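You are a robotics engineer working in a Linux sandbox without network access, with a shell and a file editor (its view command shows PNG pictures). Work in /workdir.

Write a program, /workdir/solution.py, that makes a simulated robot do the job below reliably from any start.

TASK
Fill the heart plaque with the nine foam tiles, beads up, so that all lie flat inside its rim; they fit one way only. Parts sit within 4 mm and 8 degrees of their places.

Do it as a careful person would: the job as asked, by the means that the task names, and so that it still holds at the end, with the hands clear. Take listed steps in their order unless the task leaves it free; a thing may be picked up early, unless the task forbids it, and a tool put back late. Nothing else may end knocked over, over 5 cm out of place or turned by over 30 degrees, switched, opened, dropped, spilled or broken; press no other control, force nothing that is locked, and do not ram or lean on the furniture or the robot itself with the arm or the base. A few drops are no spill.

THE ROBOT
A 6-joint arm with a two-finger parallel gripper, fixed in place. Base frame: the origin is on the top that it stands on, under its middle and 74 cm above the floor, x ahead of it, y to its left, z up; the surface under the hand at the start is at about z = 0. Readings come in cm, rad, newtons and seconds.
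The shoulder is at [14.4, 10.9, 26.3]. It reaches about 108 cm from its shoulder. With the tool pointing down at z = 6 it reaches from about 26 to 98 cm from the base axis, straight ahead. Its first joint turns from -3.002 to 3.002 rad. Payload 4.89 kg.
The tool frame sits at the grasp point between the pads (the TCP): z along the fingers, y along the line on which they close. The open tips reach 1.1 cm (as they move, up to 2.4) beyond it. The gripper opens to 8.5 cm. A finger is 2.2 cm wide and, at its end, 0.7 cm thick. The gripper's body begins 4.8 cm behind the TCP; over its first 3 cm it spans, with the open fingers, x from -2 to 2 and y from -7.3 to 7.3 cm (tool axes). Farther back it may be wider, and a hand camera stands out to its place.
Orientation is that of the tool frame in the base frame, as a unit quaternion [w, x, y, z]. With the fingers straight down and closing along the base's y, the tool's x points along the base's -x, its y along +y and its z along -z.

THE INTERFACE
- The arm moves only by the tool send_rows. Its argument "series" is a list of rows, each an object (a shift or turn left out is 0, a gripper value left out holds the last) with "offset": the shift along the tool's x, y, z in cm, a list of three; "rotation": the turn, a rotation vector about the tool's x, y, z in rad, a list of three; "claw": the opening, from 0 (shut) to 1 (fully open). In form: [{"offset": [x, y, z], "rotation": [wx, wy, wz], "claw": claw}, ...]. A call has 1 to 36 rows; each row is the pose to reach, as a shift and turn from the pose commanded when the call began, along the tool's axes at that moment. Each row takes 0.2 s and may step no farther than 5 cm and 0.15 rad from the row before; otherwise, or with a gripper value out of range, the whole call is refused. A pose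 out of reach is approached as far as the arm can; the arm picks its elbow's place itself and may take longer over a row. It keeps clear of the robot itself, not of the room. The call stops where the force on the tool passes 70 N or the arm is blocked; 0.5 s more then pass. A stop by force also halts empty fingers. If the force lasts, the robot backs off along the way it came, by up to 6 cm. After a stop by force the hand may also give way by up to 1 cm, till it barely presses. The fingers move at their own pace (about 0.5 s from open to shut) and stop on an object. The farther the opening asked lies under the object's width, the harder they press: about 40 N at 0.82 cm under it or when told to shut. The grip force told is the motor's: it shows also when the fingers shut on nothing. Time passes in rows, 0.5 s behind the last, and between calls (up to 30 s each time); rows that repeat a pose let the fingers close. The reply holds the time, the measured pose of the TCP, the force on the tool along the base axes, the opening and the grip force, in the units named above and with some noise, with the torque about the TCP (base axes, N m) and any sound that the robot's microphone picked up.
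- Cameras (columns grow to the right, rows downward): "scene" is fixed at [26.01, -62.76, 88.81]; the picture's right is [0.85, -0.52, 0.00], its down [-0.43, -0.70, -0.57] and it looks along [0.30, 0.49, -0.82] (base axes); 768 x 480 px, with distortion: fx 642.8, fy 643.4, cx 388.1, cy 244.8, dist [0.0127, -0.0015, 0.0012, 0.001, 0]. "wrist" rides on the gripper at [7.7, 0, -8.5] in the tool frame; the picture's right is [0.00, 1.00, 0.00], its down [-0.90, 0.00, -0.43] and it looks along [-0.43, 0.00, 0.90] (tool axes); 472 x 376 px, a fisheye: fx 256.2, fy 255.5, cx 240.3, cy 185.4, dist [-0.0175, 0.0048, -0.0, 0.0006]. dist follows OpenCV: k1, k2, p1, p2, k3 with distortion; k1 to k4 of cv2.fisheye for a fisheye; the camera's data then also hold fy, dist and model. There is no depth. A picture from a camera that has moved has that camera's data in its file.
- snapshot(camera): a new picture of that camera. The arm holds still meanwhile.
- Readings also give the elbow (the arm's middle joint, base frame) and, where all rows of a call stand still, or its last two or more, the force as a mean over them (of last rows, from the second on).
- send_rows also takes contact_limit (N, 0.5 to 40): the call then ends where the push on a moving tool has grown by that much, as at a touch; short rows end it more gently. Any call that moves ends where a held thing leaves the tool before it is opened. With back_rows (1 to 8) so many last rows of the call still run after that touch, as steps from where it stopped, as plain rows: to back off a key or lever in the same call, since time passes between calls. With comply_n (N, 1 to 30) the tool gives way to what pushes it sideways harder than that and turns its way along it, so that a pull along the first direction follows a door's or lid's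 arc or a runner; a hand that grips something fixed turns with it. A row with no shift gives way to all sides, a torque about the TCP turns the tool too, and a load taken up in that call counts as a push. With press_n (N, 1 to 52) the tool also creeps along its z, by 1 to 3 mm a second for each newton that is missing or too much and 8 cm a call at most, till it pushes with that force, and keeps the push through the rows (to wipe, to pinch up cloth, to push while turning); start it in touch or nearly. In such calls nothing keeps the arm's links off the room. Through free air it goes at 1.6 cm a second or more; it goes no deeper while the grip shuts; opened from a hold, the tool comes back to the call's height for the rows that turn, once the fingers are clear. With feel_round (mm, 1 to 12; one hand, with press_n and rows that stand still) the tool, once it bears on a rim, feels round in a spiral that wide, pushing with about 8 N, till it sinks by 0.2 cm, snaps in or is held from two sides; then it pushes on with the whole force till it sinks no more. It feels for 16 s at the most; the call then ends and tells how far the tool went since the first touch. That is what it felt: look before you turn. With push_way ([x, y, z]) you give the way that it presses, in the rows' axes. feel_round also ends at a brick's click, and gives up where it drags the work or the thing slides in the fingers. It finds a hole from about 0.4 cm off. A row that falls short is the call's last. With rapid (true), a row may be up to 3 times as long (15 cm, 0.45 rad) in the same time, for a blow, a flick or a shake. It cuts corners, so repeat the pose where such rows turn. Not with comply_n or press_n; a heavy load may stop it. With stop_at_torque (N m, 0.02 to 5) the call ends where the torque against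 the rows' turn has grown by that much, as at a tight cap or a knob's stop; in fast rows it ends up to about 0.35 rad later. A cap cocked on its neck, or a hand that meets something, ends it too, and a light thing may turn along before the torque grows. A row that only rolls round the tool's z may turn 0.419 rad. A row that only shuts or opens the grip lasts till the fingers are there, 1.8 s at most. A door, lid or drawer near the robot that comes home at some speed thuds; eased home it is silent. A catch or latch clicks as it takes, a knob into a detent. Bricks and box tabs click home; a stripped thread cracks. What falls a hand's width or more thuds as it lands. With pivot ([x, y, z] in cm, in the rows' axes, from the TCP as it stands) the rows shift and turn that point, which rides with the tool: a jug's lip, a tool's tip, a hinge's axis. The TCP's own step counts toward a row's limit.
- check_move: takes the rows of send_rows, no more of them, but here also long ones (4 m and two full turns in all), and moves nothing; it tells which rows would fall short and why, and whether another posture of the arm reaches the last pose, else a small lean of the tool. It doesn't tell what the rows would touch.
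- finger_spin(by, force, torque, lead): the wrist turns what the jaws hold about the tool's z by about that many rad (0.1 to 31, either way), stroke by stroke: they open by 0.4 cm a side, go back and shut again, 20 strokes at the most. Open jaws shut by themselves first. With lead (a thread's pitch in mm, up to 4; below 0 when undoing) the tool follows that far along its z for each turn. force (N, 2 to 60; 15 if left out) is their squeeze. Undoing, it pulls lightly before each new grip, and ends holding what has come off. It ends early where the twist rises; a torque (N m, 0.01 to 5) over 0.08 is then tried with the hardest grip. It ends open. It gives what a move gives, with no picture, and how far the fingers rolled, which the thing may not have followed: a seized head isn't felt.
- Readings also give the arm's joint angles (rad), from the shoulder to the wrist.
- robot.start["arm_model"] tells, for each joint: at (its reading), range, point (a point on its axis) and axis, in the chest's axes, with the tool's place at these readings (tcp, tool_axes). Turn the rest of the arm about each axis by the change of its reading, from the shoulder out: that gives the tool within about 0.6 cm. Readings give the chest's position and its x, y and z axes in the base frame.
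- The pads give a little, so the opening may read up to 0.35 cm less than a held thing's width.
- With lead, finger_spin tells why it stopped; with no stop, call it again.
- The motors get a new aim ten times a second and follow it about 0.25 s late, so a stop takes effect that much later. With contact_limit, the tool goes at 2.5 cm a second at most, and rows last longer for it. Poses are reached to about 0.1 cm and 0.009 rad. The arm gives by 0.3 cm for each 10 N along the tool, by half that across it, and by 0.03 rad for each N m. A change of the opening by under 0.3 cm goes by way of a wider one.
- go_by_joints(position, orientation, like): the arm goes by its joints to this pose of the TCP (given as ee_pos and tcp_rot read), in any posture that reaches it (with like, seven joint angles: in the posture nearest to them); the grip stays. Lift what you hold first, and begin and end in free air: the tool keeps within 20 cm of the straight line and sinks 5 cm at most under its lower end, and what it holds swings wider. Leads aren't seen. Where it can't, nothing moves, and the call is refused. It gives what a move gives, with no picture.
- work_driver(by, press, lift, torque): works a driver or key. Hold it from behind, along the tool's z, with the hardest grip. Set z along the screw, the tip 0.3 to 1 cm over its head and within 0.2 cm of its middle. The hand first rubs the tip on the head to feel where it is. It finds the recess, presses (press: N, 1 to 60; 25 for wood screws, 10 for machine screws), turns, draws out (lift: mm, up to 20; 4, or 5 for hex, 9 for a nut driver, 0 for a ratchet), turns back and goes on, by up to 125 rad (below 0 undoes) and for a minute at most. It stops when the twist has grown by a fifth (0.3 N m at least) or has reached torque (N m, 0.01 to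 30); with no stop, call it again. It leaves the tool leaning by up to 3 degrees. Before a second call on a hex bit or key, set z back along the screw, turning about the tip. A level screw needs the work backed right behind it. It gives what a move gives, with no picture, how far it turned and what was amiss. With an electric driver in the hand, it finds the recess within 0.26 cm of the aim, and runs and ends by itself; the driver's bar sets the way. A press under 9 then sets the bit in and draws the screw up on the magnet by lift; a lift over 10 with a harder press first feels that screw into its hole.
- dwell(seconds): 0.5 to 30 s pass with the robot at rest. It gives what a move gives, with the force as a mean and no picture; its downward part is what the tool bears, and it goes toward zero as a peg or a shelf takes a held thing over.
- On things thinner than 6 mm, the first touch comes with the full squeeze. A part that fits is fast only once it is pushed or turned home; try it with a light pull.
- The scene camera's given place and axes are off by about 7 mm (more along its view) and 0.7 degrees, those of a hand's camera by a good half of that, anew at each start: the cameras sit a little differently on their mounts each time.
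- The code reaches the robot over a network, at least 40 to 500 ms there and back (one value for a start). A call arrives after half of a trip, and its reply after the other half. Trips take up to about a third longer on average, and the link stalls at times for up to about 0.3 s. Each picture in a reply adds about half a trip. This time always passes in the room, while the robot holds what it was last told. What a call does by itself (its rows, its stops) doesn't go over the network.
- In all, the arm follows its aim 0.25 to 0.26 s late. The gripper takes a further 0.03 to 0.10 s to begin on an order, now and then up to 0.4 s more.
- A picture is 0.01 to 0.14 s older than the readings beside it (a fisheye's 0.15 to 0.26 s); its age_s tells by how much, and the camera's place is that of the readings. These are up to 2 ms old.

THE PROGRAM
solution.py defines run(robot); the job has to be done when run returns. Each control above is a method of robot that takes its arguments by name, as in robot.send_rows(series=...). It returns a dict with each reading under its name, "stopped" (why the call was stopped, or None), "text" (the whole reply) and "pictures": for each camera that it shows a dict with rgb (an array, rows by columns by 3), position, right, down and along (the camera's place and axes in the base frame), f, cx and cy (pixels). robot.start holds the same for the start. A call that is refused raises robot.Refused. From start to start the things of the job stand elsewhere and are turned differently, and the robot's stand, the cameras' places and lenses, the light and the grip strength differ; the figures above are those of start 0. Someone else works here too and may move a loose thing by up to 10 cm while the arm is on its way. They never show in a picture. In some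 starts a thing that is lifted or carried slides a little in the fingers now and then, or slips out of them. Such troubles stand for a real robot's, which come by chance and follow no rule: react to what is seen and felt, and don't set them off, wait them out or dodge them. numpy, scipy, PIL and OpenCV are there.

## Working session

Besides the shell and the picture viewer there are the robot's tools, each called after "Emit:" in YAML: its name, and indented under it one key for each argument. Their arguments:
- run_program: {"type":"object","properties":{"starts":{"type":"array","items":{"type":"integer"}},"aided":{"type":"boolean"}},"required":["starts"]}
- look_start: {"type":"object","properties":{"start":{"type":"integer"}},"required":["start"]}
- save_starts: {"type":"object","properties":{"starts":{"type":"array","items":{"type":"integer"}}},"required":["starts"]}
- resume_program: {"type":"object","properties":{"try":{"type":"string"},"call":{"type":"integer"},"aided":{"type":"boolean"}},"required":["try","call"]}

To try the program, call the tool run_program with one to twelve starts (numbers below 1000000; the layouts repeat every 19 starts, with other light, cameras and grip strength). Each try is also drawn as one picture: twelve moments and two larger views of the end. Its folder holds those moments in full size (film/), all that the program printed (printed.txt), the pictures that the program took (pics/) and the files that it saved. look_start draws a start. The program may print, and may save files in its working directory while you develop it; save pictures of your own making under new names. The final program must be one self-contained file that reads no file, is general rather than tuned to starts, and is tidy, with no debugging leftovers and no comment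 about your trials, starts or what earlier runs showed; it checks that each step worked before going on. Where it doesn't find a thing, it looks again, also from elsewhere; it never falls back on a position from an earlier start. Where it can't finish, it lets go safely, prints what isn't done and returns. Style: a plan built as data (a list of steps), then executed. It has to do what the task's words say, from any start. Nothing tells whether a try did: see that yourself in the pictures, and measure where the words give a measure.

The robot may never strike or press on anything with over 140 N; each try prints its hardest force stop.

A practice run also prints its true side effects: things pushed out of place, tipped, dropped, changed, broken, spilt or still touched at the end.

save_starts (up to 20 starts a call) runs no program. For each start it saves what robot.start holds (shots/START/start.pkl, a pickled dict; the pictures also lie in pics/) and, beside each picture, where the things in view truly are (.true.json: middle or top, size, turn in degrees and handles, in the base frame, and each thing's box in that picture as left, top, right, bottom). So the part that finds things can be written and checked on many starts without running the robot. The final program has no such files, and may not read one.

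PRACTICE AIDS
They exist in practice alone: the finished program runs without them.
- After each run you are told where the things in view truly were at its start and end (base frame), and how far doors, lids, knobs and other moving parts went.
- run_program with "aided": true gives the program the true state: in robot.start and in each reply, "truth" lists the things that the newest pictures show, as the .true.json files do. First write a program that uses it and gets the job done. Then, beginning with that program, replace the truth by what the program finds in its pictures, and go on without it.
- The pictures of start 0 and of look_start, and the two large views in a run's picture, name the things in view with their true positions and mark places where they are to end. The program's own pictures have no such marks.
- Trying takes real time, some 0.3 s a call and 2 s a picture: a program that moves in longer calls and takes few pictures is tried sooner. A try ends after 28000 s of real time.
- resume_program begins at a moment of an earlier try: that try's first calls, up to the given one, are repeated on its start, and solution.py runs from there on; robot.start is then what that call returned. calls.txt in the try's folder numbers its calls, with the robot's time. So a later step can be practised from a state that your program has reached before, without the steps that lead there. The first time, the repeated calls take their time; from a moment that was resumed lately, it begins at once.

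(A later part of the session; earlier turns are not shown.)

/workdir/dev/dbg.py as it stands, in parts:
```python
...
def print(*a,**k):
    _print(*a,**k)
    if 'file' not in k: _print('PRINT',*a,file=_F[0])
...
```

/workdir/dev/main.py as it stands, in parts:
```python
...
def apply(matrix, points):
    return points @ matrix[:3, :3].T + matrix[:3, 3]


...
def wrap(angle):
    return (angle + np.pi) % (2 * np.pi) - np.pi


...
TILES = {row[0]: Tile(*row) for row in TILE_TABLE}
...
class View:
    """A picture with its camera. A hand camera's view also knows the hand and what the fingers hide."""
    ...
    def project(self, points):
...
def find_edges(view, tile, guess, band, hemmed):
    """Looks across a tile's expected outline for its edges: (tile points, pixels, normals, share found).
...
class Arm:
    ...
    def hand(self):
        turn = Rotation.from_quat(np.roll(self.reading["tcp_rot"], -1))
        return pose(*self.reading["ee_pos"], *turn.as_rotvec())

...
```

```bash
cd /workdir && grep -v snap runs/008_start19/debug.txt | cut -c1-190 | head -130
```

```text
  #1 t1.7 n3  [] 0.28 -> [44.58, -36.16, 28.08] F [0.0, -0.7, 0.2] w 2.39 0.0  
spot_plaque (np.float64(0.74), array([ 53.68 , -19.47 ,   1.7  ,   0.   ,   0.   ,  -0.763]))
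  #3 t6.5 n13  [-12.281  14.265   2.08 ]  -> [56.84, -21.82, 26.05] F [-0.1, 0.1, 0.5] w 2.39 0.0  
spot_plaque (np.float64(0.45), array([ 53.322, -17.674,   1.7  ,   0.   ,   0.   ,  -0.776]))
  #5 t11.3 n14  [ 5.333  1.247 18.939]  -> [53.41, -17.65, 7.1] F [0.2, 1.0, 0.1] w 2.39 0.1  
  #6 t13.5 n7 4 [-0.088 -0.007  2.4  ]  -> [53.28, -17.74, 4.68] F [0.5, -0.1, -0.2] w 2.39 0.0  
  #7 t16.0 n26 4 [ 0.064 -0.038  2.58 ]  -> [53.35, -17.67, 4.09] F [0.3, -0.5, 0.3] w 2.39 0.1 stopped in row 8: the force on the tool changed by as much as was aske 
  #9 t18.5 n7  [-3.008  3.003 -4.414]  -> [52.14, -21.81, 8.54] F [-0.8, 1.0, 0.4] w 2.39 0.0  
  #12 t23.1 n15  [-0.35  -1.893  0.033]  -> [50.91, -20.26, 8.47] F [0.4, -0.3, 0.6] w 2.39 0.1  
  #15 t27.9 n16  [4.327 6.41  0.819]  -> [56.08, -14.45, 8.48] F [1.2, -0.2, 0.5] w 2.39 0.0  
  #18 t32.5 n15  [-0.437 -1.888 -0.016]  -> [56.61, -16.35, 8.51] F [0.1, 1.2, -0.4] w 2.39 0.1  
spot_plaque (np.float64(0.31), array([ 55.128, -17.976,   1.69 ,   0.   ,   0.   ,  -0.516]))
fit_rim (array([-0.001,  0.417, -0.88 , -0.001,  0.002, -0.001]), array([-1.346, -0.406,  0.   ,  0.   , -0.   , -0.268]), np.float64(98.625))
spot_tile ('green', [(0.55, [52.6, 5.6]), (0.44, [94.4, -30.6]), (0.38, [98.5, -27.7]), (0.38, [90.8, -26.1])])
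spot_tile ('green', [(0.03, [48.5, -33.6]), (0.03, [52.1, 6.8]), (0.0, [81.1, -23.7]), (0.0, [84.3, -22.6])])
  #21 t40.6 n22  [-23.585   2.306  -6.724]  -> [59.15, 8.17, 10.51] F [0.8, 0.0, 0.0] w 2.39 0.1  
spot_tile ('green', [(0.83, [52.3, 7.7])])
  #24 t43.4 n5  [ 0.56  -4.805  0.027]  -> [57.76, 3.48, 10.48] F [-0.3, -0.1, -0.4] w 2.39 0.0  
  #27 t46.0 n5  [ 4.972  3.52  -0.039]  -> [53.31, 7.7, 10.46] F [-0.2, -0.6, -0.1] w 2.39 0.0  
triangulate_tile green 0.95 at [52.324  7.745  0.454] tilt 11.2 | ERR [ 0.019 -0.015 -0.166] yaw -0.4 truetilt 11
fit_tile green 0.63 at [52.341  7.774  0.79 ] tilt 0.0 | ERR [-0.11  -0.121  0.21 ] yaw 0.8 truetilt 11
  #30 t49.5 n6  [0.352 0.657 4.037]  -> [53.02, 8.31, 6.48] F [0.5, 0.2, 0.5] w 2.39 0.1  
  #31 t50.9 n3  [-0.12   0.28   1.013]  -> [53.05, 8.41, 5.42] F [0.4, 0.3, 0.6] w 2.39 0.1  
fit_tile green 0.97 at [52.357  7.728  0.499] tilt 10.7 | ERR [ 0.054 -0.048 -0.115] yaw -0.2 truetilt 11
  #33 t54.1 n9 5 [ 0.016 -0.003  1.843]  -> [52.72, 8.15, 3.59] F [-0.6, 0.1, 1.0] w 2.39 0.1  
  #34 t55.7 n3  [] 0.0 -> [52.73, 8.15, 3.61] F [0.2, -0.4, 1.1] w 1.2 24.9  
roomiest_entry [-0.41 -0.14  0.    0.    0.    0.  ]
  #35 t57.6 n5  [ 0.505 -0.7   -4.251]  -> [52.75, 8.17, 8.01] F [0.0, -0.6, 0.5] w 1.2 25.0  
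  #36 t61.2 n14  [-12.967 -25.3     2.688]  -> [60.25, -19.35, 7.9] F [0.1, 0.9, 0.1] w 1.2 24.5  
fit_rim ('', array([ 0.004, -0.014,  0.   , -0.   ,  0.   ,  0.001]), np.float64(85.0))
fit_tile green 0.83 in plaque [-0.482 -0.225  3.001  0.01   0.001 -0.005] | ERR [ 0.042 -0.087 -0.187] yaw -0.2 truetilt 1
fit_tile green 0.86 in plaque [-0.45  -0.215  2.94   0.033  0.007  0.007] | ERR [ 0.057 -0.124 -0.244] yaw 0.5 truetilt 1
HELD [-0.087  0.004  3.209] change [-0.033  0.004  0.001] [-0.006  0.001  0.001]
  #38 t64.2 n7 5 [-0.097  0.094  1.501]  -> [60.44, -19.32, 6.45] F [0.3, 0.1, -0.6] w 1.2 24.9  
fit_rim ('', array([ 0.006,  0.011,  0.   ,  0.   , -0.   , -0.   ]), np.float64(79.0))
fit_tile green 0.76 in plaque [-0.373 -0.112  1.553  0.004  0.004 -0.001] | ERR [ 0.016 -0.079 -0.136] yaw 0.1 truetilt 0
fit_tile green 0.81 in plaque [-0.39  -0.109  1.578  0.024  0.016  0.016] | ERR [-0.004 -0.088 -0.106] yaw 1.0 truetilt 0
HELD [-0.091  0.002  3.207] change [-0.005 -0.002 -0.002] [-0.004  0.001  0.004]
  #40 t66.4 n3 4 [0.051 0.001 0.353]  -> [60.44, -19.3, 6.09] F [0.0, 0.8, 0.2] w 1.2 24.7  
  #41 t67.7 n2 4 [ 0.042 -0.016  0.193]  -> [60.37, -19.39, 5.88] F [-0.8, -0.7, 0.2] w 1.2 24.8  
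  #42 t68.9 n2 4 [0.026 0.095 0.132]  -> [60.38, -19.23, 5.78] F [0.3, -0.2, -1.1] w 1.2 25.1  
  #43 t70.1 n2  [-0.031 -0.035  0.023]  -> [60.4, -19.26, 5.76] F [-0.5, -0.1, 0.0] w 1.2 24.6  
  #44 t73.5 n15 4 [-0.008 -0.017  1.463]  -> [60.42, -19.31, 4.77] F [-0.3, 0.1, 1.8] w 1.2 24.9 stopped in row 13: the force on the tool changed by as much as was ask 
  #45 t75.4 n5 5 [-0.442  0.056 -0.08 ]  -> [60.87, -19.44, 4.84] F [0.6, 0.5, 0.9] w 1.2 24.9  
  #46 t76.6 n2 5 [ 0.013 -0.053 -0.009]  -> [60.87, -19.42, 4.85] F [-0.2, 0.6, 0.6] w 1.2 24.7  
  #47 t77.8 n2 5 [ 0.004 -0.07   0.001]  -> [60.77, -19.5, 4.82] F [-0.8, 0.1, -0.7] w 1.2 24.8  
  #48 t79.0 n2 5 [-0.044  0.049 -0.031]  -> [60.85, -19.55, 4.94] F [-1.4, -0.3, -0.2] w 1.2 25.2  
  #49 t80.7 n26 3 [0.003 0.052 2.539]  -> [60.86, -19.59, 4.8] F [-0.1, -0.5, 0.9] w 1.2 24.8 stopped in row 4: the force on the tool changed by as much as was aske 
  #50 t82.3 n3  [] 0.28 -> [60.8, -19.5, 4.77] F [-0.2, -0.8, 0.1] w 2.39 0.0  
  #51 t83.7 n3  [-0.005 -0.036 -2.   ]  -> [60.8, -19.48, 6.76] F [-0.6, 0.2, -0.3] w 2.39 0.0  
  #53 t86.0 n6  [-6.116  3.347 -3.784]  -> [67.85, -19.6, 10.49] F [0.1, -0.1, 0.3] w 2.39 0.1  
spot_tile ('green', [(0.84, [61.0, -19.7])])
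  #56 t88.8 n5  [-0.066 -6.997 -0.01 ]  -> [64.31, -25.63, 10.51] F [-0.6, -0.1, 0.1] w 2.39 0.1  
  #59 t91.4 n5  [4.908 3.487 0.01 ]  -> [61.78, -20.24, 10.63] F [0.3, 0.4, -0.3] w 2.39 0.1  
triangulate_tile green 0.93 in plaque [ 0.077 -0.002 -0.015 -0.007 -0.009  0.009] | ERR [ 0.009 -0.002 -0.006] yaw 0.6 truetilt 0
fit_tile green 0.92 in plaque [ 0.073 -0.003 -0.    -0.     0.     0.01 ] | ERR [ 0.007 -0.011  0.01 ] yaw 0.7 truetilt 0
spot_tile ('yellow', [(0.7, [36.9, -26.2]), (0.18, [103.0, -31.5]), (0.04, [99.1, -26.3]), (0.03, [94.4, -21.8])])
spot_tile ('yellow', [(0.77, [36.9, -24.8]), (0.01, [62.0, -42.3]), (0.0, [50.6, 4.9]), (0.0, [60.7, -18.0])])
  #62 t97.1 n9  [ 12.247 -16.234   0.13 ]  -> [43.18, -28.12, 10.32] F [0.2, 0.6, -0.1] w 2.39 0.1  
spot_tile ('yellow', [(0.83, [36.8, -24.8])])
  #65 t100.2 n6  [ 0.128 -7.225 -0.185]  -> [36.89, -31.83, 10.52] F [-1.0, 0.3, 0.4] w 2.39 0.1  
  #68 t102.8 n5  [5.007 3.585 0.004]  -> [37.28, -25.58, 10.56] F [-0.4, 0.0, -0.7] w 2.39 0.0  
triangulate_tile yellow 0.92 at [ 36.781 -25.011   0.431] tilt 8.3 | ERR [ 0.033 -0.027 -0.165] yaw 0.4 truetilt 10
fit_tile yellow 0.62 at [ 36.734 -24.993   0.79 ] tilt 0.0 | ERR [0.087 0.101 0.21 ] yaw -0.3 truetilt 10
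  #71 t106.9 n9  [ 0.528 -0.831  4.115]  -> [36.36, -25.56, 6.45] F [0.8, 0.4, -0.4] w 2.39 0.1  
  #72 t108.4 n3  [ 0.114 -0.158  0.986]  -> [36.25, -25.6, 5.43] F [0.8, -0.7, -0.1] w 2.39 0.0  
fit_tile yellow 0.00 at [ 36.781 -25.011   0.431] tilt 8.3 | ERR [5.333 2.173 0.435] yaw 3.4 truetilt 0
PRINT yellow: the tile is no longer where it was seen
  #74 t110.3 n3  [] 0.28 -> [36.25, -25.6, 5.43] F [0.3, -0.6, 1.1] w 2.39 0.1  
  #75 t111.8 n3  [-0.084  0.27  -1.98 ]  -> [36.27, -25.59, 7.39] F [0.7, -0.5, -0.1] w 2.39 0.0  
  #77 t114.5 n8  [-5.777  4.353 -2.303]  -> [43.15, -24.56, 10.46] F [0.5, 1.1, -0.2] w 2.39 0.1  
spot_tile ('yellow', [(0.78, [31.6, -27.1])])
  #80 t117.3 n5  [ 3.445 -3.963 -0.058]  -> [38.52, -26.96, 10.53] F [0.3, 0.6, 0.6] w 2.39 0.0  
spot_tile ('yellow', [(0.79, [31.4, -27.1])])
  #83 t120.1 n5  [ 0.152 -7.103  0.04 ]  -> [34.87, -33.16, 10.56] F [0.4, 0.6, -0.1] w 2.39 0.0  
  #86 t122.7 n5  [4.993 3.545 0.052]  -> [32.31, -27.58, 10.47] F [-0.3, 0.7, -0.3] w 2.39 0.1  
triangulate_tile yellow 0.83 at [ 31.387 -27.288  -0.139] tilt 2.5 | ERR [ 0.006  0.034 -0.128] yaw 0.7 truetilt 0
fit_tile yellow 0.80 at [ 31.354 -27.281  -0.01 ] tilt 0.0 | ERR [0.01  0.019 0.01 ] yaw 0.5 truetilt 0
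  #89 t130.1 n3  [ 0.969 -0.218  4.412]  -> [31.29, -27.27, 6.09] F [0.6, 0.5, 0.1] w 2.39 0.0  
  #90 t131.5 n3  [-0.065  0.021  1.03 ]  -> [31.38, -27.21, 5.04] F [-0.6, 1.0, 0.2] w 2.39 0.1  
fit_tile yellow 0.97 at [ 31.41  -27.259  -0.025] tilt 0.9 | ERR [ 0.058  0.056 -0.008] yaw 0.0 truetilt 0
  #92 t134.7 n9 5 [-0.003 -0.073  1.83 ]  -> [31.39, -27.4, 3.22] F [0.7, 1.0, -0.6] w 2.39 0.0  
  #93 t136.3 n3  [] 0.0 -> [31.39, -27.39, 3.23] F [0.0, -0.1, 1.3] w 1.19 24.9  
roomiest_entry [-0.24 -0.53  0.    0.    0.    0.  ]
  #94 t138.1 n5  [ 0.012  0.007 -4.75 ]  -> [31.37, -27.34, 7.98] F [-0.5, 0.3, 0.2] w 1.19 25.2  
  #95 t142.5 n18  [-17.987  23.058  -0.058]  -> [58.46, -16.15, 7.97] F [0.0, 0.2, 0.9] w 1.19 25.2  
fit_rim ('', array([ 0.022,  0.005, -0.   ,  0.   , -0.   , -0.   ]), np.float64(87.5))
fit_tile yellow 0.56 in plaque [-0.363 -0.401  3.042  0.003 -0.005  0.023] | ERR [-0.011  0.158 -0.148] yaw 1.4 truetilt 1
fit_tile yellow 0.68 in plaque [-0.369 -0.373  2.961  0.065 -0.042 -0.006] | ERR [-0.071  0.164 -0.235] yaw -0.3 truetilt 1
HELD [-0.09   0.053  3.238] change [-0.167  0.053 -0.002] [ 0.005  0.001 -0.026]
  #97 t145.5 n7 5 [ 0.181 -0.014  1.543]  -> [58.44, -16.37, 6.47] F [0.7, -1.0, 0.6] w 1.19 24.9  
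fit_rim ('', array([-0.019, -0.018,  0.   ,  0.   , -0.   , -0.001]), np.float64(88.5))
fit_tile yellow 0.67 in plaque [ 0.017 -0.614  1.558 -0.002 -0.001 -0.018] | ERR [ 0.081 -0.062 -0.031] yaw 0.1 truetilt 1
fit_tile yellow 0.68 in plaque [ 0.448 -1.003  2.348 -0.03   0.107  0.024] | ERR [ 0.218 -0.699  0.744] yaw 2.3 truetilt 1
HELD [ 0.097 -0.084  3.222] change [ 0.186 -0.138 -0.016] [ 0.    -0.004  0.024]
  #99 t147.9 n4 4 [-0.232  0.129  0.357]  -> [58.4, -16.16, 6.07] F [-0.8, 0.3, -0.6] w 1.19 24.6  
  #100 t149.1 n2 4 [-0.022  0.086  0.158]  -> [58.32, -16.17, 5.89] F [0.7, -0.8, -0.4] w 1.19 25.1  
  #101 t150.3 n2 4 [-0.033  0.007  0.127]  -> [58.25, -16.08, 5.79] F [0.1, 0.3, 0.8] w 1.19 25.4  
  #102 t151.5 n2  [ 0.041 -0.044  0.019]  -> [58.28, -16.09, 5.74] F [-0.4, -0.5, 0.1] w 1.19 25.2  
  #103 t152.7 n2  [ 0.033 -0.023 -0.016]  -> [58.28, -16.09, 5.74] F [-0.7, 0.6, 0.4] w 1.19 24.9  
  #104 t153.9 n2  [ 0.033 -0.023 -0.016]  -> [58.32, -16.19, 5.74] F [0.4, -0.4, -0.3] w 1.19 24.5  
  #105 t155.2 n2  [-0.036  0.005 -0.016]  -> [58.32, -16.19, 5.79] F [0.3, 0.2, 0.1] w 1.19 24.2  
  #106 t156.3 n2  [-0.037  0.005  0.019]  -> [58.31, -16.19, 5.78] F [0.1, -0.6, -0.5] w 1.19 25.2  
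  #107 t159.7 n15 4 [-0.054 -0.005  1.467]  -> [58.33, -16.09, 4.84] F [-0.3, -0.3, 0.7] w 1.19 24.9 stopped in row 13: the force on the tool changed by as much as was ask 
  #108 t161.9 n7 5 [-0.096 -0.633 -0.086]  -> [58.93, -16.05, 4.97] F [-0.4, 0.1, -0.3] w 1.19 24.8  
  #109 t163.1 n2 5 [-0.055 -0.034  0.05 ]  -> [58.99, -15.96, 4.87] F [-0.1, -0.7, -0.9] w 1.19 24.8  
  #110 t164.3 n2 5 [ 0.036  0.026 -0.049]  -> [58.89, -16.05, 4.96] F [-0.3, -0.4, 0.0] w 1.19 24.9  
  #111 t165.5 n2 5 [-0.055 -0.074  0.04 ]  -> [58.98, -15.99, 4.87] F [0.5, -0.1, 0.5] w 1.19 24.5  
  #112 t166.9 n25 3 [-0.    -0.028  2.47 ]  -> [58.99, -15.99, 4.85] F [-0.2, -0.8, 0.3] w 1.19 25.1 stopped in row 3: the force on the tool changed by as much as was aske 
  #113 t168.6 n3  [] 0.28 -> [58.99, -15.99, 4.84] F [-0.4, 0.8, 0.4] w 2.41 0.0  
  #114 t170.0 n3  [ 0.     0.023 -2.   ]  -> [58.96, -15.98, 6.86] F [1.0, 0.4, -0.2] w 2.41 0.1  
  #116 t172.3 n6  [-5.999  3.506 -3.601]  -> [55.46, -10.0, 10.44] F [0.7, 0.0, -0.1] w 2.41 0.1  
spot_tile ('yellow', [(0.83, [59.0, -16.0])])
  #119 t175.1 n5  [-0.011 -7.052 -0.05 ]  -> [62.55, -9.94, 10.47] F [-0.6, -0.3, -0.4] w 2.41 0.1  
  #122 t177.8 n5  [ 5.06   3.55  -0.001]  -> [58.94, -14.99, 10.5] F [-0.9, -0.5, -0.8] w 2.41 0.0  
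triangulate_tile yellow 0.91 in plaque [ 0.059  0.045 -0.006  0.015 -0.005 -0.001] | ERR [ 0.065 -0.034  0.003] yaw 0.0 truetilt 0
fit_tile yellow 0.91 in plaque [ 0.06   0.047 -0.    -0.     0.    -0.   ] | ERR [ 0.081 -0.027  0.01 ] yaw 0.1 truetilt 0
spot_tile ('pink', [(0.75, [46.2, -0.4]), (0.05, [38.7, 32.9]), (0.03, [72.5, -18.6]), (0.01, [79.8, -43.7])])
spot_tile ('pink', [(0.02, [73.0, -16.5]), (0.0, [81.4, -24.7]), (0.0, [63.3, -41.9]), (0.0, [48.6, -33.1])])
  #125 t185.5 n20  [-15.816   5.993  -0.017]  -> [53.09, 0.8, 10.53] F [-0.5, 0.4, 0.3] w 2.41 0.0  
spot_tile ('pink', [(0.84, [45.8, 1.3])])
  #128 t188.3 n5  [ 0.927 -5.297  0.047]  -> [50.35, -3.8, 10.56] F [-0.7, -0.3, -0.2] w 2.41 0.0  
  #131 t190.9 n5  [4.948 3.452 0.076]  -> [46.73, 1.02, 10.52] F [0.8, 0.0, -0.3] w 2.41 0.0  
triangulate_tile pink 0.95 at [45.766  1.344  0.651] tilt 0.4 | ERR [ 0.012 -0.025 -0.13 ] yaw 0.5 truetilt 0
fit_tile pink 0.90 at [45.749  1.342  0.79 ] tilt 0.0 | ERR [ 0.002 -0.028  0.01 ] yaw 0.5 truetilt 0
  #134 t194.4 n6  [1.019 0.013 3.664]  -> [45.79, 1.3, 6.81] F [-0.8, -0.2, 0.1] w 2.41 0.1  
  #135 t195.8 n3  [0.025 0.057 0.95 ]  -> [45.73, 1.37, 5.86] F [-0.8, -0.2, 0.3] w 2.41 0.0  
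fit_tile pink 0.97 at [45.76   1.372  0.821] tilt 0.8 | ERR [0.011 0.017 0.046] yaw 0.4 truetilt 0
  #137 t199.0 n9 5 [-0.007 -0.025  1.85 ]  -> [45.72, 1.39, 4.06] F [0.8, -0.5, 1.0] w 2.41 0.1  
  #138 t200.7 n3  [] 0.0 -> [45.72, 1.39, 4.07] F [0.5, -1.1, 0.6] w 1.2 24.9  
```

View /workdir/runs/008_start19/film.png

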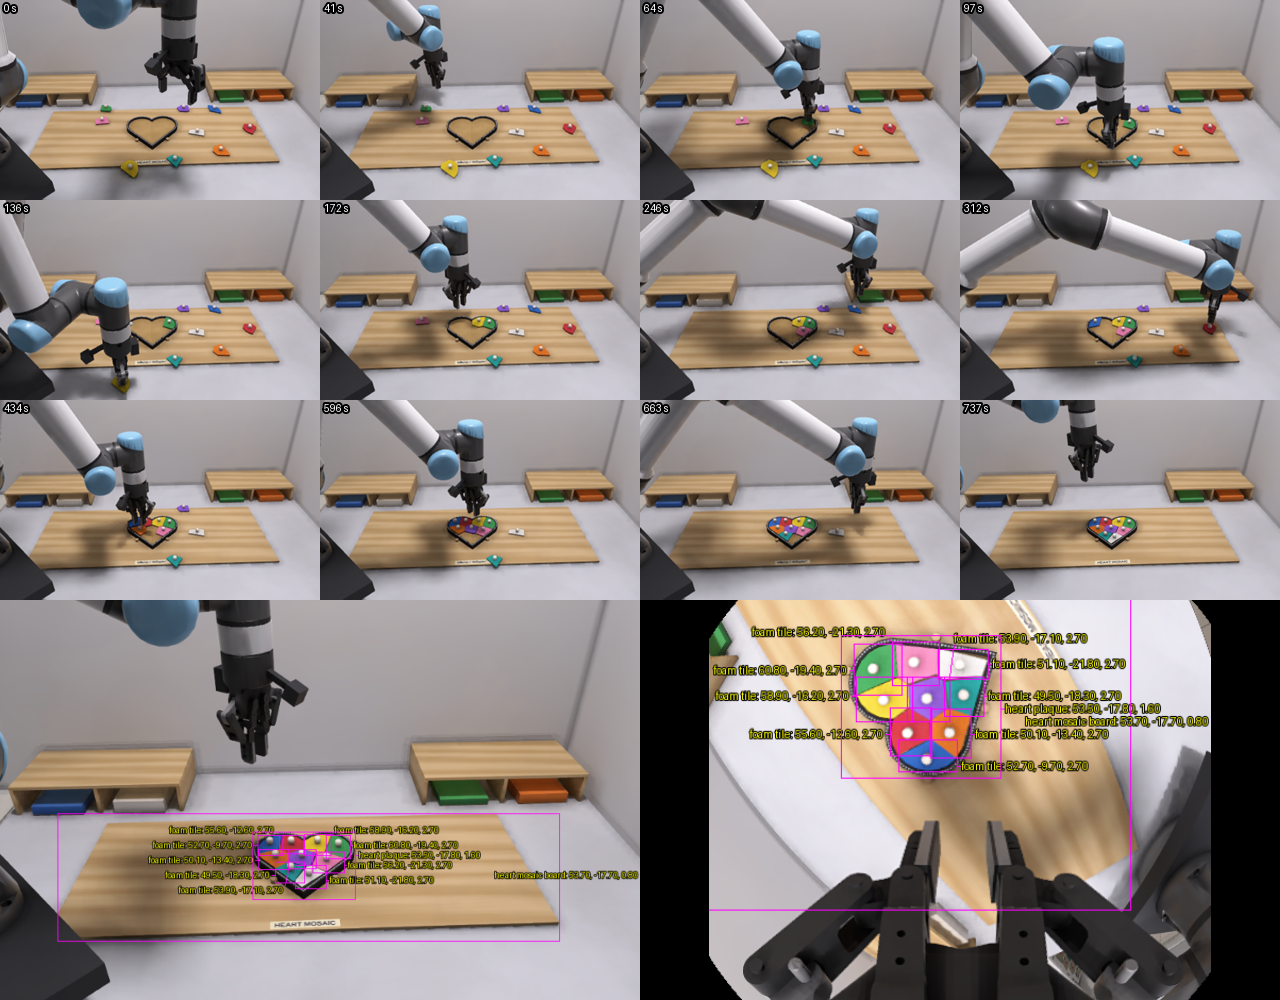

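```bash
cd /workdir && grep -E "HELD|fit_tile|PRINT|roomiest|triang" runs/008_start19/debug.txt | cut -c1-150 | tail -n +33 | head -100
cat > dev/lib.py <<'E'
import pickle,glob,sys,time
import main
from main import *
np.set_printoptions(precision=3,suppress=True,linewidth=190)
def mk(d):
    v=View.__new__(View); v.__dict__.update(d); v.rgb=cv2.imdecode(d['png'],1).astype(np.float32); return v
def load(run): return pickle.load(open(glob.glob(f'/workdir/runs/{run}/fits.pkl')[0],'rb'))
def crop(v,c,h=70,k=2.7,gain=True):
    o=c-h
    im=cv2.warpAffine(v.rgb,np.array([[k,0,-k*o[0]],[0,k,-k*o[1]]],float),(int(2*h*k),)*2,flags=cv2.INTER_CUBIC).clip(0,255)
    if gain: im=255*(im/255)**0.75
    return im.astype(np.uint8)[...,::-1].copy(),lambda p:tuple(np.int32((p-o)*k*16))
def draw(v,tile,P,hemmed=(),txt='',**kw):
    im,f=crop(v,v.project(P[:3,3]),**kw)
    pts,px,n,_=find_edges(v,tile,P,2,hemmed)[:4]
    for p in v.project(apply(P,pts))[::2]: cv2.circle(im,f(p),12,(255,255,255),-1,cv2.LINE_AA,4)
    for p in px[1::2]: cv2.circle(im,f(p),12,(0,255,0),-1,cv2.LINE_AA,4)
    cv2.putText(im,f'{v.n} {txt}',(4,16),0,0.55,(0,0,255),1,cv2.LINE_AA)
    return im
def sheet(ims,n=5,f='/workdir/tmp/a.png'):
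    ims=ims+[ims[0]*0]*(-len(ims)%n); cv2.imwrite(f,np.vstack([np.hstack(ims[i:i+n]) for i in range(0,len(ims),n)]))
def err(v,tile,Q):
    t=v.truth.get(tile.name)
    if not t: return np.full(5,np.nan)
    cen=apply(Q,np.r_[(tile.corners.max(0)+tile.corners.min(0))/2,1.02])
    return np.r_[v.hand[:3,:3].T@(cen-t['centre']),np.degrees(wrap(np.arctan2(Q[1,0],Q[0,0])-np.radians(t['yaw']))),np.degrees(np.arccos(min(Q[2,2],1)))-t['tilt']]
E
cat > dev/v1.py <<'E'
from lib import *
L=load(sys.argv[1]); ims=[]; seen=set()
for f,who,vs,name,a,k,r,pl,laid in L:
    if who=='in_hand' and vs[0]['n'] not in seen:
        seen.add(vs[0]['n']); ims.append(draw(mk(vs[0]),TILES[name],r[1],txt=f'{r[0]:.2f}'))
print(len(ims)); sheet(ims[:14]+ims[-11:])
E
cd dev && python3 v1.py 008_start19
```

```text
fit_tile pink 0.50 in plaque [-0.569 -0.048  3.052 -0.002 -0.002 -0.007] | ERR [ 0.016  0.258 -0.037] yaw -0.4 truetilt 1
fit_tile pink 0.67 in plaque [-0.535  0.002  2.918  0.022 -0.091 -0.043] | ERR [-0.02   0.315 -0.147] yaw -2.5 truetilt 1
HELD [-0.225  0.087  3.413] change [-0.229  0.087  0.133] [0.096 0.002 0.042]
fit_tile pink 0.54 in plaque [-0.522 -0.177  1.463  0.007 -0.001  0.018] | ERR [-0.142  0.326 -0.128] yaw -0.9 truetilt 6
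fit_tile pink 0.65 in plaque [-0.518 -0.163  1.439  0.015  0.013  0.018] | ERR [-0.124  0.317 -0.158] yaw -0.9 truetilt 6
HELD [-0.229  0.118  3.418] change [-0.004  0.031  0.005] [-0.001  0.001 -0.021]
triangulate_tile pink 0.92 in plaque [ 0.064 -0.147  0.04   0.016 -0.03  -0.002] | ERR [-0.04  -0.055  0.058] yaw -0.1 truetilt 0
fit_tile pink 0.90 in plaque [ 0.051 -0.142 -0.    -0.     0.     0.001] | ERR [-0.011 -0.052  0.01 ] yaw 0.1 truetilt 0
triangulate_tile blue 0.94 at [ 81.598 -25.755   0.756] tilt 0.9 | ERR [-0.019  0.038 -0.025] yaw 0.5 truetilt 0
fit_tile blue 0.93 at [ 81.594 -25.75    0.79 ] tilt 0.0 | ERR [-0.034  0.034  0.01 ] yaw 0.6 truetilt 0
fit_tile blue 0.94 at [ 81.615 -25.746   0.808] tilt 0.9 | ERR [-0.015  0.053  0.028] yaw 0.3 truetilt 0
roomiest_entry [ 0.33 -0.22  0.    0.    0.    0.  ]
fit_tile blue 0.69 in plaque [ 0.16  -0.029  3.081  0.004  0.001  0.006] | ERR [-0.003  0.094 -0.108] yaw 0.4 truetilt 1
fit_tile blue 0.73 in plaque [ 0.162 -0.026  3.082  0.041 -0.008 -0.015] | ERR [-0.03   0.075 -0.107] yaw -0.8 truetilt 1
HELD [-0.06  -0.034  3.239] change [-0.056 -0.034 -0.001] [ 0.004  0.    -0.011]
fit_tile blue 0.74 in plaque [ 0.341 -0.271  1.477  0.005 -0.006  0.006] | ERR [ 0.068  0.106 -0.113] yaw 0.5 truetilt 1
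fit_tile blue 0.74 in plaque [ 0.454 -0.331  1.672  0.014 -0.027 -0.007] | ERR [ 0.086 -0.007  0.08 ] yaw -0.3 truetilt 1
HELD [-0.063 -0.041  3.233] change [-0.003 -0.007 -0.006] [ 0.003 -0.    -0.002]
triangulate_tile blue 0.99 in plaque [-0.067  0.013  0.007  0.005 -0.003 -0.017] | ERR [-0.016 -0.006  0.017] yaw 0.1 truetilt 0
fit_tile blue 0.99 in plaque [-0.069  0.013 -0.    -0.     0.    -0.016] | ERR [-0.011 -0.004  0.01 ] yaw 0.2 truetilt 0
triangulate_tile red 0.91 at [ 79.482 -42.435   0.73 ] tilt 0.6 | ERR [ 0.002  0.014 -0.051] yaw 0.4 truetilt 0
fit_tile red 0.89 at [ 79.473 -42.431   0.79 ] tilt 0.0 | ERR [0.002 0.012 0.01 ] yaw 0.4 truetilt 0
fit_tile red 0.97 at [ 79.475 -42.385   0.819] tilt 0.1 | ERR [0.004 0.061 0.039] yaw 0.3 truetilt 0
roomiest_entry [ 0.01 -0.18  0.    0.    0.    0.  ]
fit_tile red 0.90 in plaque [ 0.157 -0.234  3.109  0.    -0.006 -0.002] | ERR [ 0.087 -0.052  0.019] yaw 0.1 truetilt 1
fit_tile red 0.90 in plaque [ 0.181 -0.236  3.079  0.002 -0.014 -0.003] | ERR [ 0.096 -0.065 -0.01 ] yaw -0.0 truetilt 1
HELD [-0.092  0.024  3.141] change [-0.061  0.024  0.002] [-0.    -0.001  0.004]
fit_tile red 0.72 in plaque [-0.063 -0.168  1.475  0.     0.003  0.025] | ERR [-0.013  0.06  -0.015] yaw 1.6 truetilt 1
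fit_tile red 0.83 in plaque [-0.15  -0.174  1.621 -0.06  -0.025 -0.009] | ERR [-0.056  0.178  0.127] yaw -0.3 truetilt 1
HELD [-0.021  0.076  3.135] change [ 0.072  0.051 -0.006] [ 0.002 -0.002 -0.027]
triangulate_tile red 0.94 in plaque [-0.078  0.022 -0.02   0.009 -0.008 -0.019] | ERR [-0.004  0.004 -0.008] yaw 0.1 truetilt 0
fit_tile red 0.93 in plaque [-0.085  0.022 -0.    -0.     0.    -0.019] | ERR [0.003 0.009 0.01 ] yaw 0.1 truetilt 0
triangulate_tile orange 0.80 at [ 61.855 -41.216   0.717] tilt 1.8 | ERR [-0.014  0.026 -0.059] yaw -0.4 truetilt 0
fit_tile orange 0.78 at [ 61.846 -41.212   0.79 ] tilt 0.0 | ERR [-0.031  0.002  0.01 ] yaw -0.0 truetilt 0
fit_tile orange 0.85 at [ 61.895 -41.23    0.846] tilt 0.4 | ERR [ 0.013 -0.016  0.068] yaw 0.4 truetilt 0
roomiest_entry [ 0.46 -0.39  0.    0.    0.    0.  ]
fit_tile orange 0.55 in plaque [ 0.509 -0.29   3.113 -0.006  0.013 -0.008] | ERR [ 0.115 -0.015 -0.07 ] yaw -0.4 truetilt 1
fit_tile orange 0.72 in plaque [ 0.468 -0.336  3.211 -0.005  0.052  0.004] | ERR [ 0.08  -0.054  0.043] yaw 0.3 truetilt 1
HELD [0.03  0.016 3.06 ] change [ 0.034  0.016 -0.1  ] [-0.037  0.021 -0.007]
fit_tile orange 0.68 in plaque [ 0.301 -0.471  1.496 -0.001 -0.007 -0.009] | ERR [-0.187  0.027  0.104] yaw -0.4 truetilt 2
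fit_tile orange 0.73 in plaque [ 0.281 -0.612  1.848  0.012 -0.074 -0.027] | ERR [-0.355 -0.011  0.42 ] yaw -1.5 truetilt 2
HELD [0.247 0.115 3.047] change [ 0.217  0.099 -0.013] [-0.001 -0.001  0.013]
fit_tile orange 0.70 in plaque [ 0.511 -0.318  1.562  0.     0.005  0.013] | ERR [-0.126  0.046  0.074] yaw 0.8 truetilt 3
fit_tile orange 0.73 in plaque [ 0.486 -0.396  1.829  0.015 -0.081 -0.006] | ERR [-0.268  0.068  0.297] yaw -0.3 truetilt 3
HELD [0.19  0.102 3.044] change [-0.057 -0.013 -0.004] [-0.001 -0.001 -0.016]
fit_tile orange 0.63 in plaque [ 0.447 -0.421  1.516  0.002  0.004  0.003] | ERR [-0.146  0.04   0.127] yaw 0.2 truetilt 4
fit_tile orange 0.74 in plaque [ 0.463 -0.466  1.769  0.052 -0.097 -0.012] | ERR [-0.271  0.042  0.317] yaw -0.8 truetilt 4
HELD [0.21  0.105 3.039] change [ 0.019  0.003 -0.004] [-0.    -0.002  0.001]
PRINT orange: the tile does not sink to the plaque's floor
triangulate_tile orange 0.93 in plaque [ 0.691 -0.284 -0.049  0.005 -0.012 -0.011] | ERR [ 0.011 -0.018 -0.046] yaw 0.5 truetilt 0
fit_tile orange 0.92 in plaque [ 0.68  -0.293  0.    -0.     0.    -0.01 ] | ERR [ 0.01  -0.022  0.01 ] yaw 0.5 truetilt 0
fit_tile orange 0.84 in plaque [ 0.646 -0.324  0.077  0.004 -0.005 -0.021] | ERR [-0.042 -0.015  0.083] yaw -0.1 truetilt 0
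roomiest_entry [ 0.46 -0.39  0.    0.    0.    0.  ]
fit_tile orange 0.72 in plaque [ 0.478 -0.44   3.084  0.001  0.001  0.001] | ERR [ 0.121  0.019 -0.105] yaw 0.1 truetilt 1
fit_tile orange 0.80 in plaque [ 0.44  -0.484  3.171  0.009  0.018  0.011] | ERR [ 0.068 -0.007 -0.014] yaw 0.6 truetilt 1
HELD [-0.104 -0.02   3.255] change [-0.05  -0.02  -0.004] [-0.002  0.002 -0.   ]
fit_tile orange 0.60 in plaque [ 0.307 -0.477  1.543  0.003  0.002 -0.003] | ERR [-0.12   0.02  -0.047] yaw -0.1 truetilt 1
fit_tile orange 0.75 in plaque [ 0.239 -0.666  1.982 -0.01  -0.061 -0.027] | ERR [-0.335 -0.     0.367] yaw -1.5 truetilt 1
HELD [0.288 0.035 2.808] change [ 0.392  0.055 -0.447] [ 0.059 -0.022  0.028]
fit_tile orange 0.55 in plaque [ 0.499 -0.181  1.454  0.003 -0.     0.015] | ERR [-0.202  0.075  0.464] yaw 0.9 truetilt 7
fit_tile orange 0.68 in plaque [ 0.561 -0.082  1.374  0.091 -0.024  0.027] | ERR [-0.168  0.049  0.343] yaw 1.5 truetilt 7
HELD [0.013 0.053 2.884] change [-0.275  0.018  0.076] [-0.02  -0.088 -0.034]
fit_tile orange 0.74 in plaque [ 0.424 -0.48   1.449  0.001  0.001  0.007] | ERR [-0.168  0.012  0.26 ] yaw 1.4 truetilt 1
fit_tile orange 0.74 in plaque [ 0.423 -0.482  1.451  0.003  0.007  0.008] | ERR [-0.167  0.005  0.263] yaw 1.5 truetilt 1
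HELD [0.025 0.058 2.885] change [0.012 0.005 0.001] [ 0.     0.001 -0.005]
PRINT orange: the tile does not sink to the plaque's floor
triangulate_tile orange 0.93 in plaque [ 0.586 -0.303 -0.053  0.005 -0.013 -0.031] | ERR [-0.036  0.049 -0.05 ] yaw 0.2 truetilt 0
fit_tile orange 0.90 in plaque [ 0.578 -0.309  0.    -0.     0.    -0.029] | ERR [-0.034  0.043  0.01 ] yaw 0.3 truetilt 0
fit_tile orange 0.85 in plaque [ 0.55  -0.326  0.092  0.003  0.01  -0.03 ] | ERR [-0.06   0.043  0.106] yaw 0.3 truetilt 0
roomiest_entry [ 0.46 -0.39  0.    0.    0.    0.  ]
fit_tile orange 0.50 in plaque [ 0.486 -0.316  3.033 -0.001  0.003 -0.012] | ERR [ 0.106  0.02  -0.055] yaw -0.7 truetilt 1
fit_tile orange 0.66 in plaque [ 0.462 -0.361  3.1    0.009  0.048  0.014] | ERR [ 0.08  -0.048  0.027] yaw 0.8 truetilt 1
HELD [0.018 0.012 3.18 ] change [-0.02   0.012 -0.07 ] [-0.047  0.017 -0.012]
fit_tile orange 0.72 in plaque [ 0.309 -0.541  1.568  0.    -0.001 -0.015] | ERR [-0.189 -0.031  0.078] yaw 0.1 truetilt 2
fit_tile orange 0.74 in plaque [ 0.276 -0.708  1.947  0.011 -0.058 -0.028] | ERR [-0.376 -0.086  0.427] yaw -0.6 truetilt 2
HELD [0.229 0.113 3.166] change [ 0.211  0.101 -0.014] [-0.001 -0.     0.014]
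triangulate_tile orange 0.95 in plaque [ 0.02   0.221  0.01   0.006 -0.017 -0.007] | ERR [0.029 0.015 0.011] yaw -0.4 truetilt 0
fit_tile orange 0.95 in plaque [ 0.013  0.218  0.    -0.     0.    -0.005] | ERR [0.039 0.009 0.01 ] yaw -0.3 truetilt 0
triangulate_tile purple 0.90 at [ 73.583 -16.215   0.811] tilt 0.7 | ERR [-0.056 -0.071  0.031] yaw -0.3 truetilt 0
fit_tile purple 0.90 at [ 73.589 -16.217   0.79 ] tilt 0.0 | ERR [-0.062 -0.073  0.01 ] yaw -0.3 truetilt 0
fit_tile purple 0.99 at [ 73.616 -16.187   0.825] tilt 0.9 | ERR [-0.025 -0.032  0.045] yaw -0.2 truetilt 0
roomiest_entry [0.06 0.   0.   0.   0.   0.  ]
fit_tile purple 0.74 in plaque [-0.029  0.17   2.952 -0.001  0.006 -0.004] | ERR [-0.034  0.006 -0.038] yaw -0.5 truetilt 1
fit_tile purple 0.81 in plaque [-0.037  0.172  3.038  0.048 -0.019  0.002] | ERR [-0.091 -0.004  0.047] yaw -0.1 truetilt 1
HELD [-0.036  0.021  3.258] change [-0.06   0.021 -0.002] [-0.001 -0.001  0.006]
fit_tile purple 0.80 in plaque [ 0.056 -0.023  1.588  0.    -0.004  0.015] | ERR [-0.004  0.004 -0.102] yaw 0.7 truetilt 1
fit_tile purple 0.84 in plaque [ 0.02  -0.084  1.774  0.012 -0.056 -0.004] | ERR [-0.12   0.016  0.086] yaw -0.5 truetilt 1
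HELD [-0.022  0.042  3.252] change [ 0.014  0.021 -0.006] [ 0.    -0.002 -0.02 ]
triangulate_tile purple 0.88 in plaque [-0.045  0.096  0.003 -0.036  0.001 -0.014] | ERR [ 0.037 -0.019  0.014] yaw -0.0 truetilt 0
fit_tile purple 0.87 in plaque [-0.044  0.107 -0.    -0.     0.    -0.012] | ERR [ 0.019 -0.037  0.01 ] yaw 0.1 truetilt 0
triangulate_tile teal 0.89 at [ 48.308 -33.022   0.736] tilt 2.3 | ERR [-0.005 -0.004 -0.047] yaw -0.4 truetilt 0
fit_tile teal 0.88 at [ 48.296 -33.009   0.79 ] tilt 0.0 | ERR [-0.002 -0.028  0.01 ] yaw -0.3 truetilt 0
fit_tile teal 0.82 at [ 48.327 -33.038   0.789] tilt 0.6 | ERR [ 0.018 -0.056  0.005] yaw -0.4 truetilt 0
roomiest_entry [ 0.5  -0.28  0.    0.    0.    0.  ]
fit_tile teal 0.76 in plaque [ 0.643 -0.377  3.049 -0.     0.001  0.01 ] | ERR [ 0.072 -0.033 -0.041] yaw 0.3 truetilt 1
fit_tile teal 0.85 in plaque [ 0.689 -0.387  2.854 -0.068  0.036 -0.001] | ERR [ 0.17  -0.045 -0.208] yaw -0.4 truetilt 1
HELD [-0.121 -0.026  3.261] change [-0.076 -0.026  0.002] [ 0.     0.    -0.008]
fit_tile teal 0.74 in plaque [ 0.544 -0.159  1.475  0.001  0.001 -0.012] | ERR [ 0.058 -0.012 -0.115] yaw 0.0 truetilt 1
fit_tile teal 0.76 in plaque [ 0.666 -0.115  1.293  0.025 -0.01  -0.002] | ERR [ 0.151 -0.081 -0.309] yaw 0.6 truetilt 1
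HELD [-0.127  0.004  3.265] change [-0.006  0.031  0.004] [-0.001 -0.     0.014]
28
```

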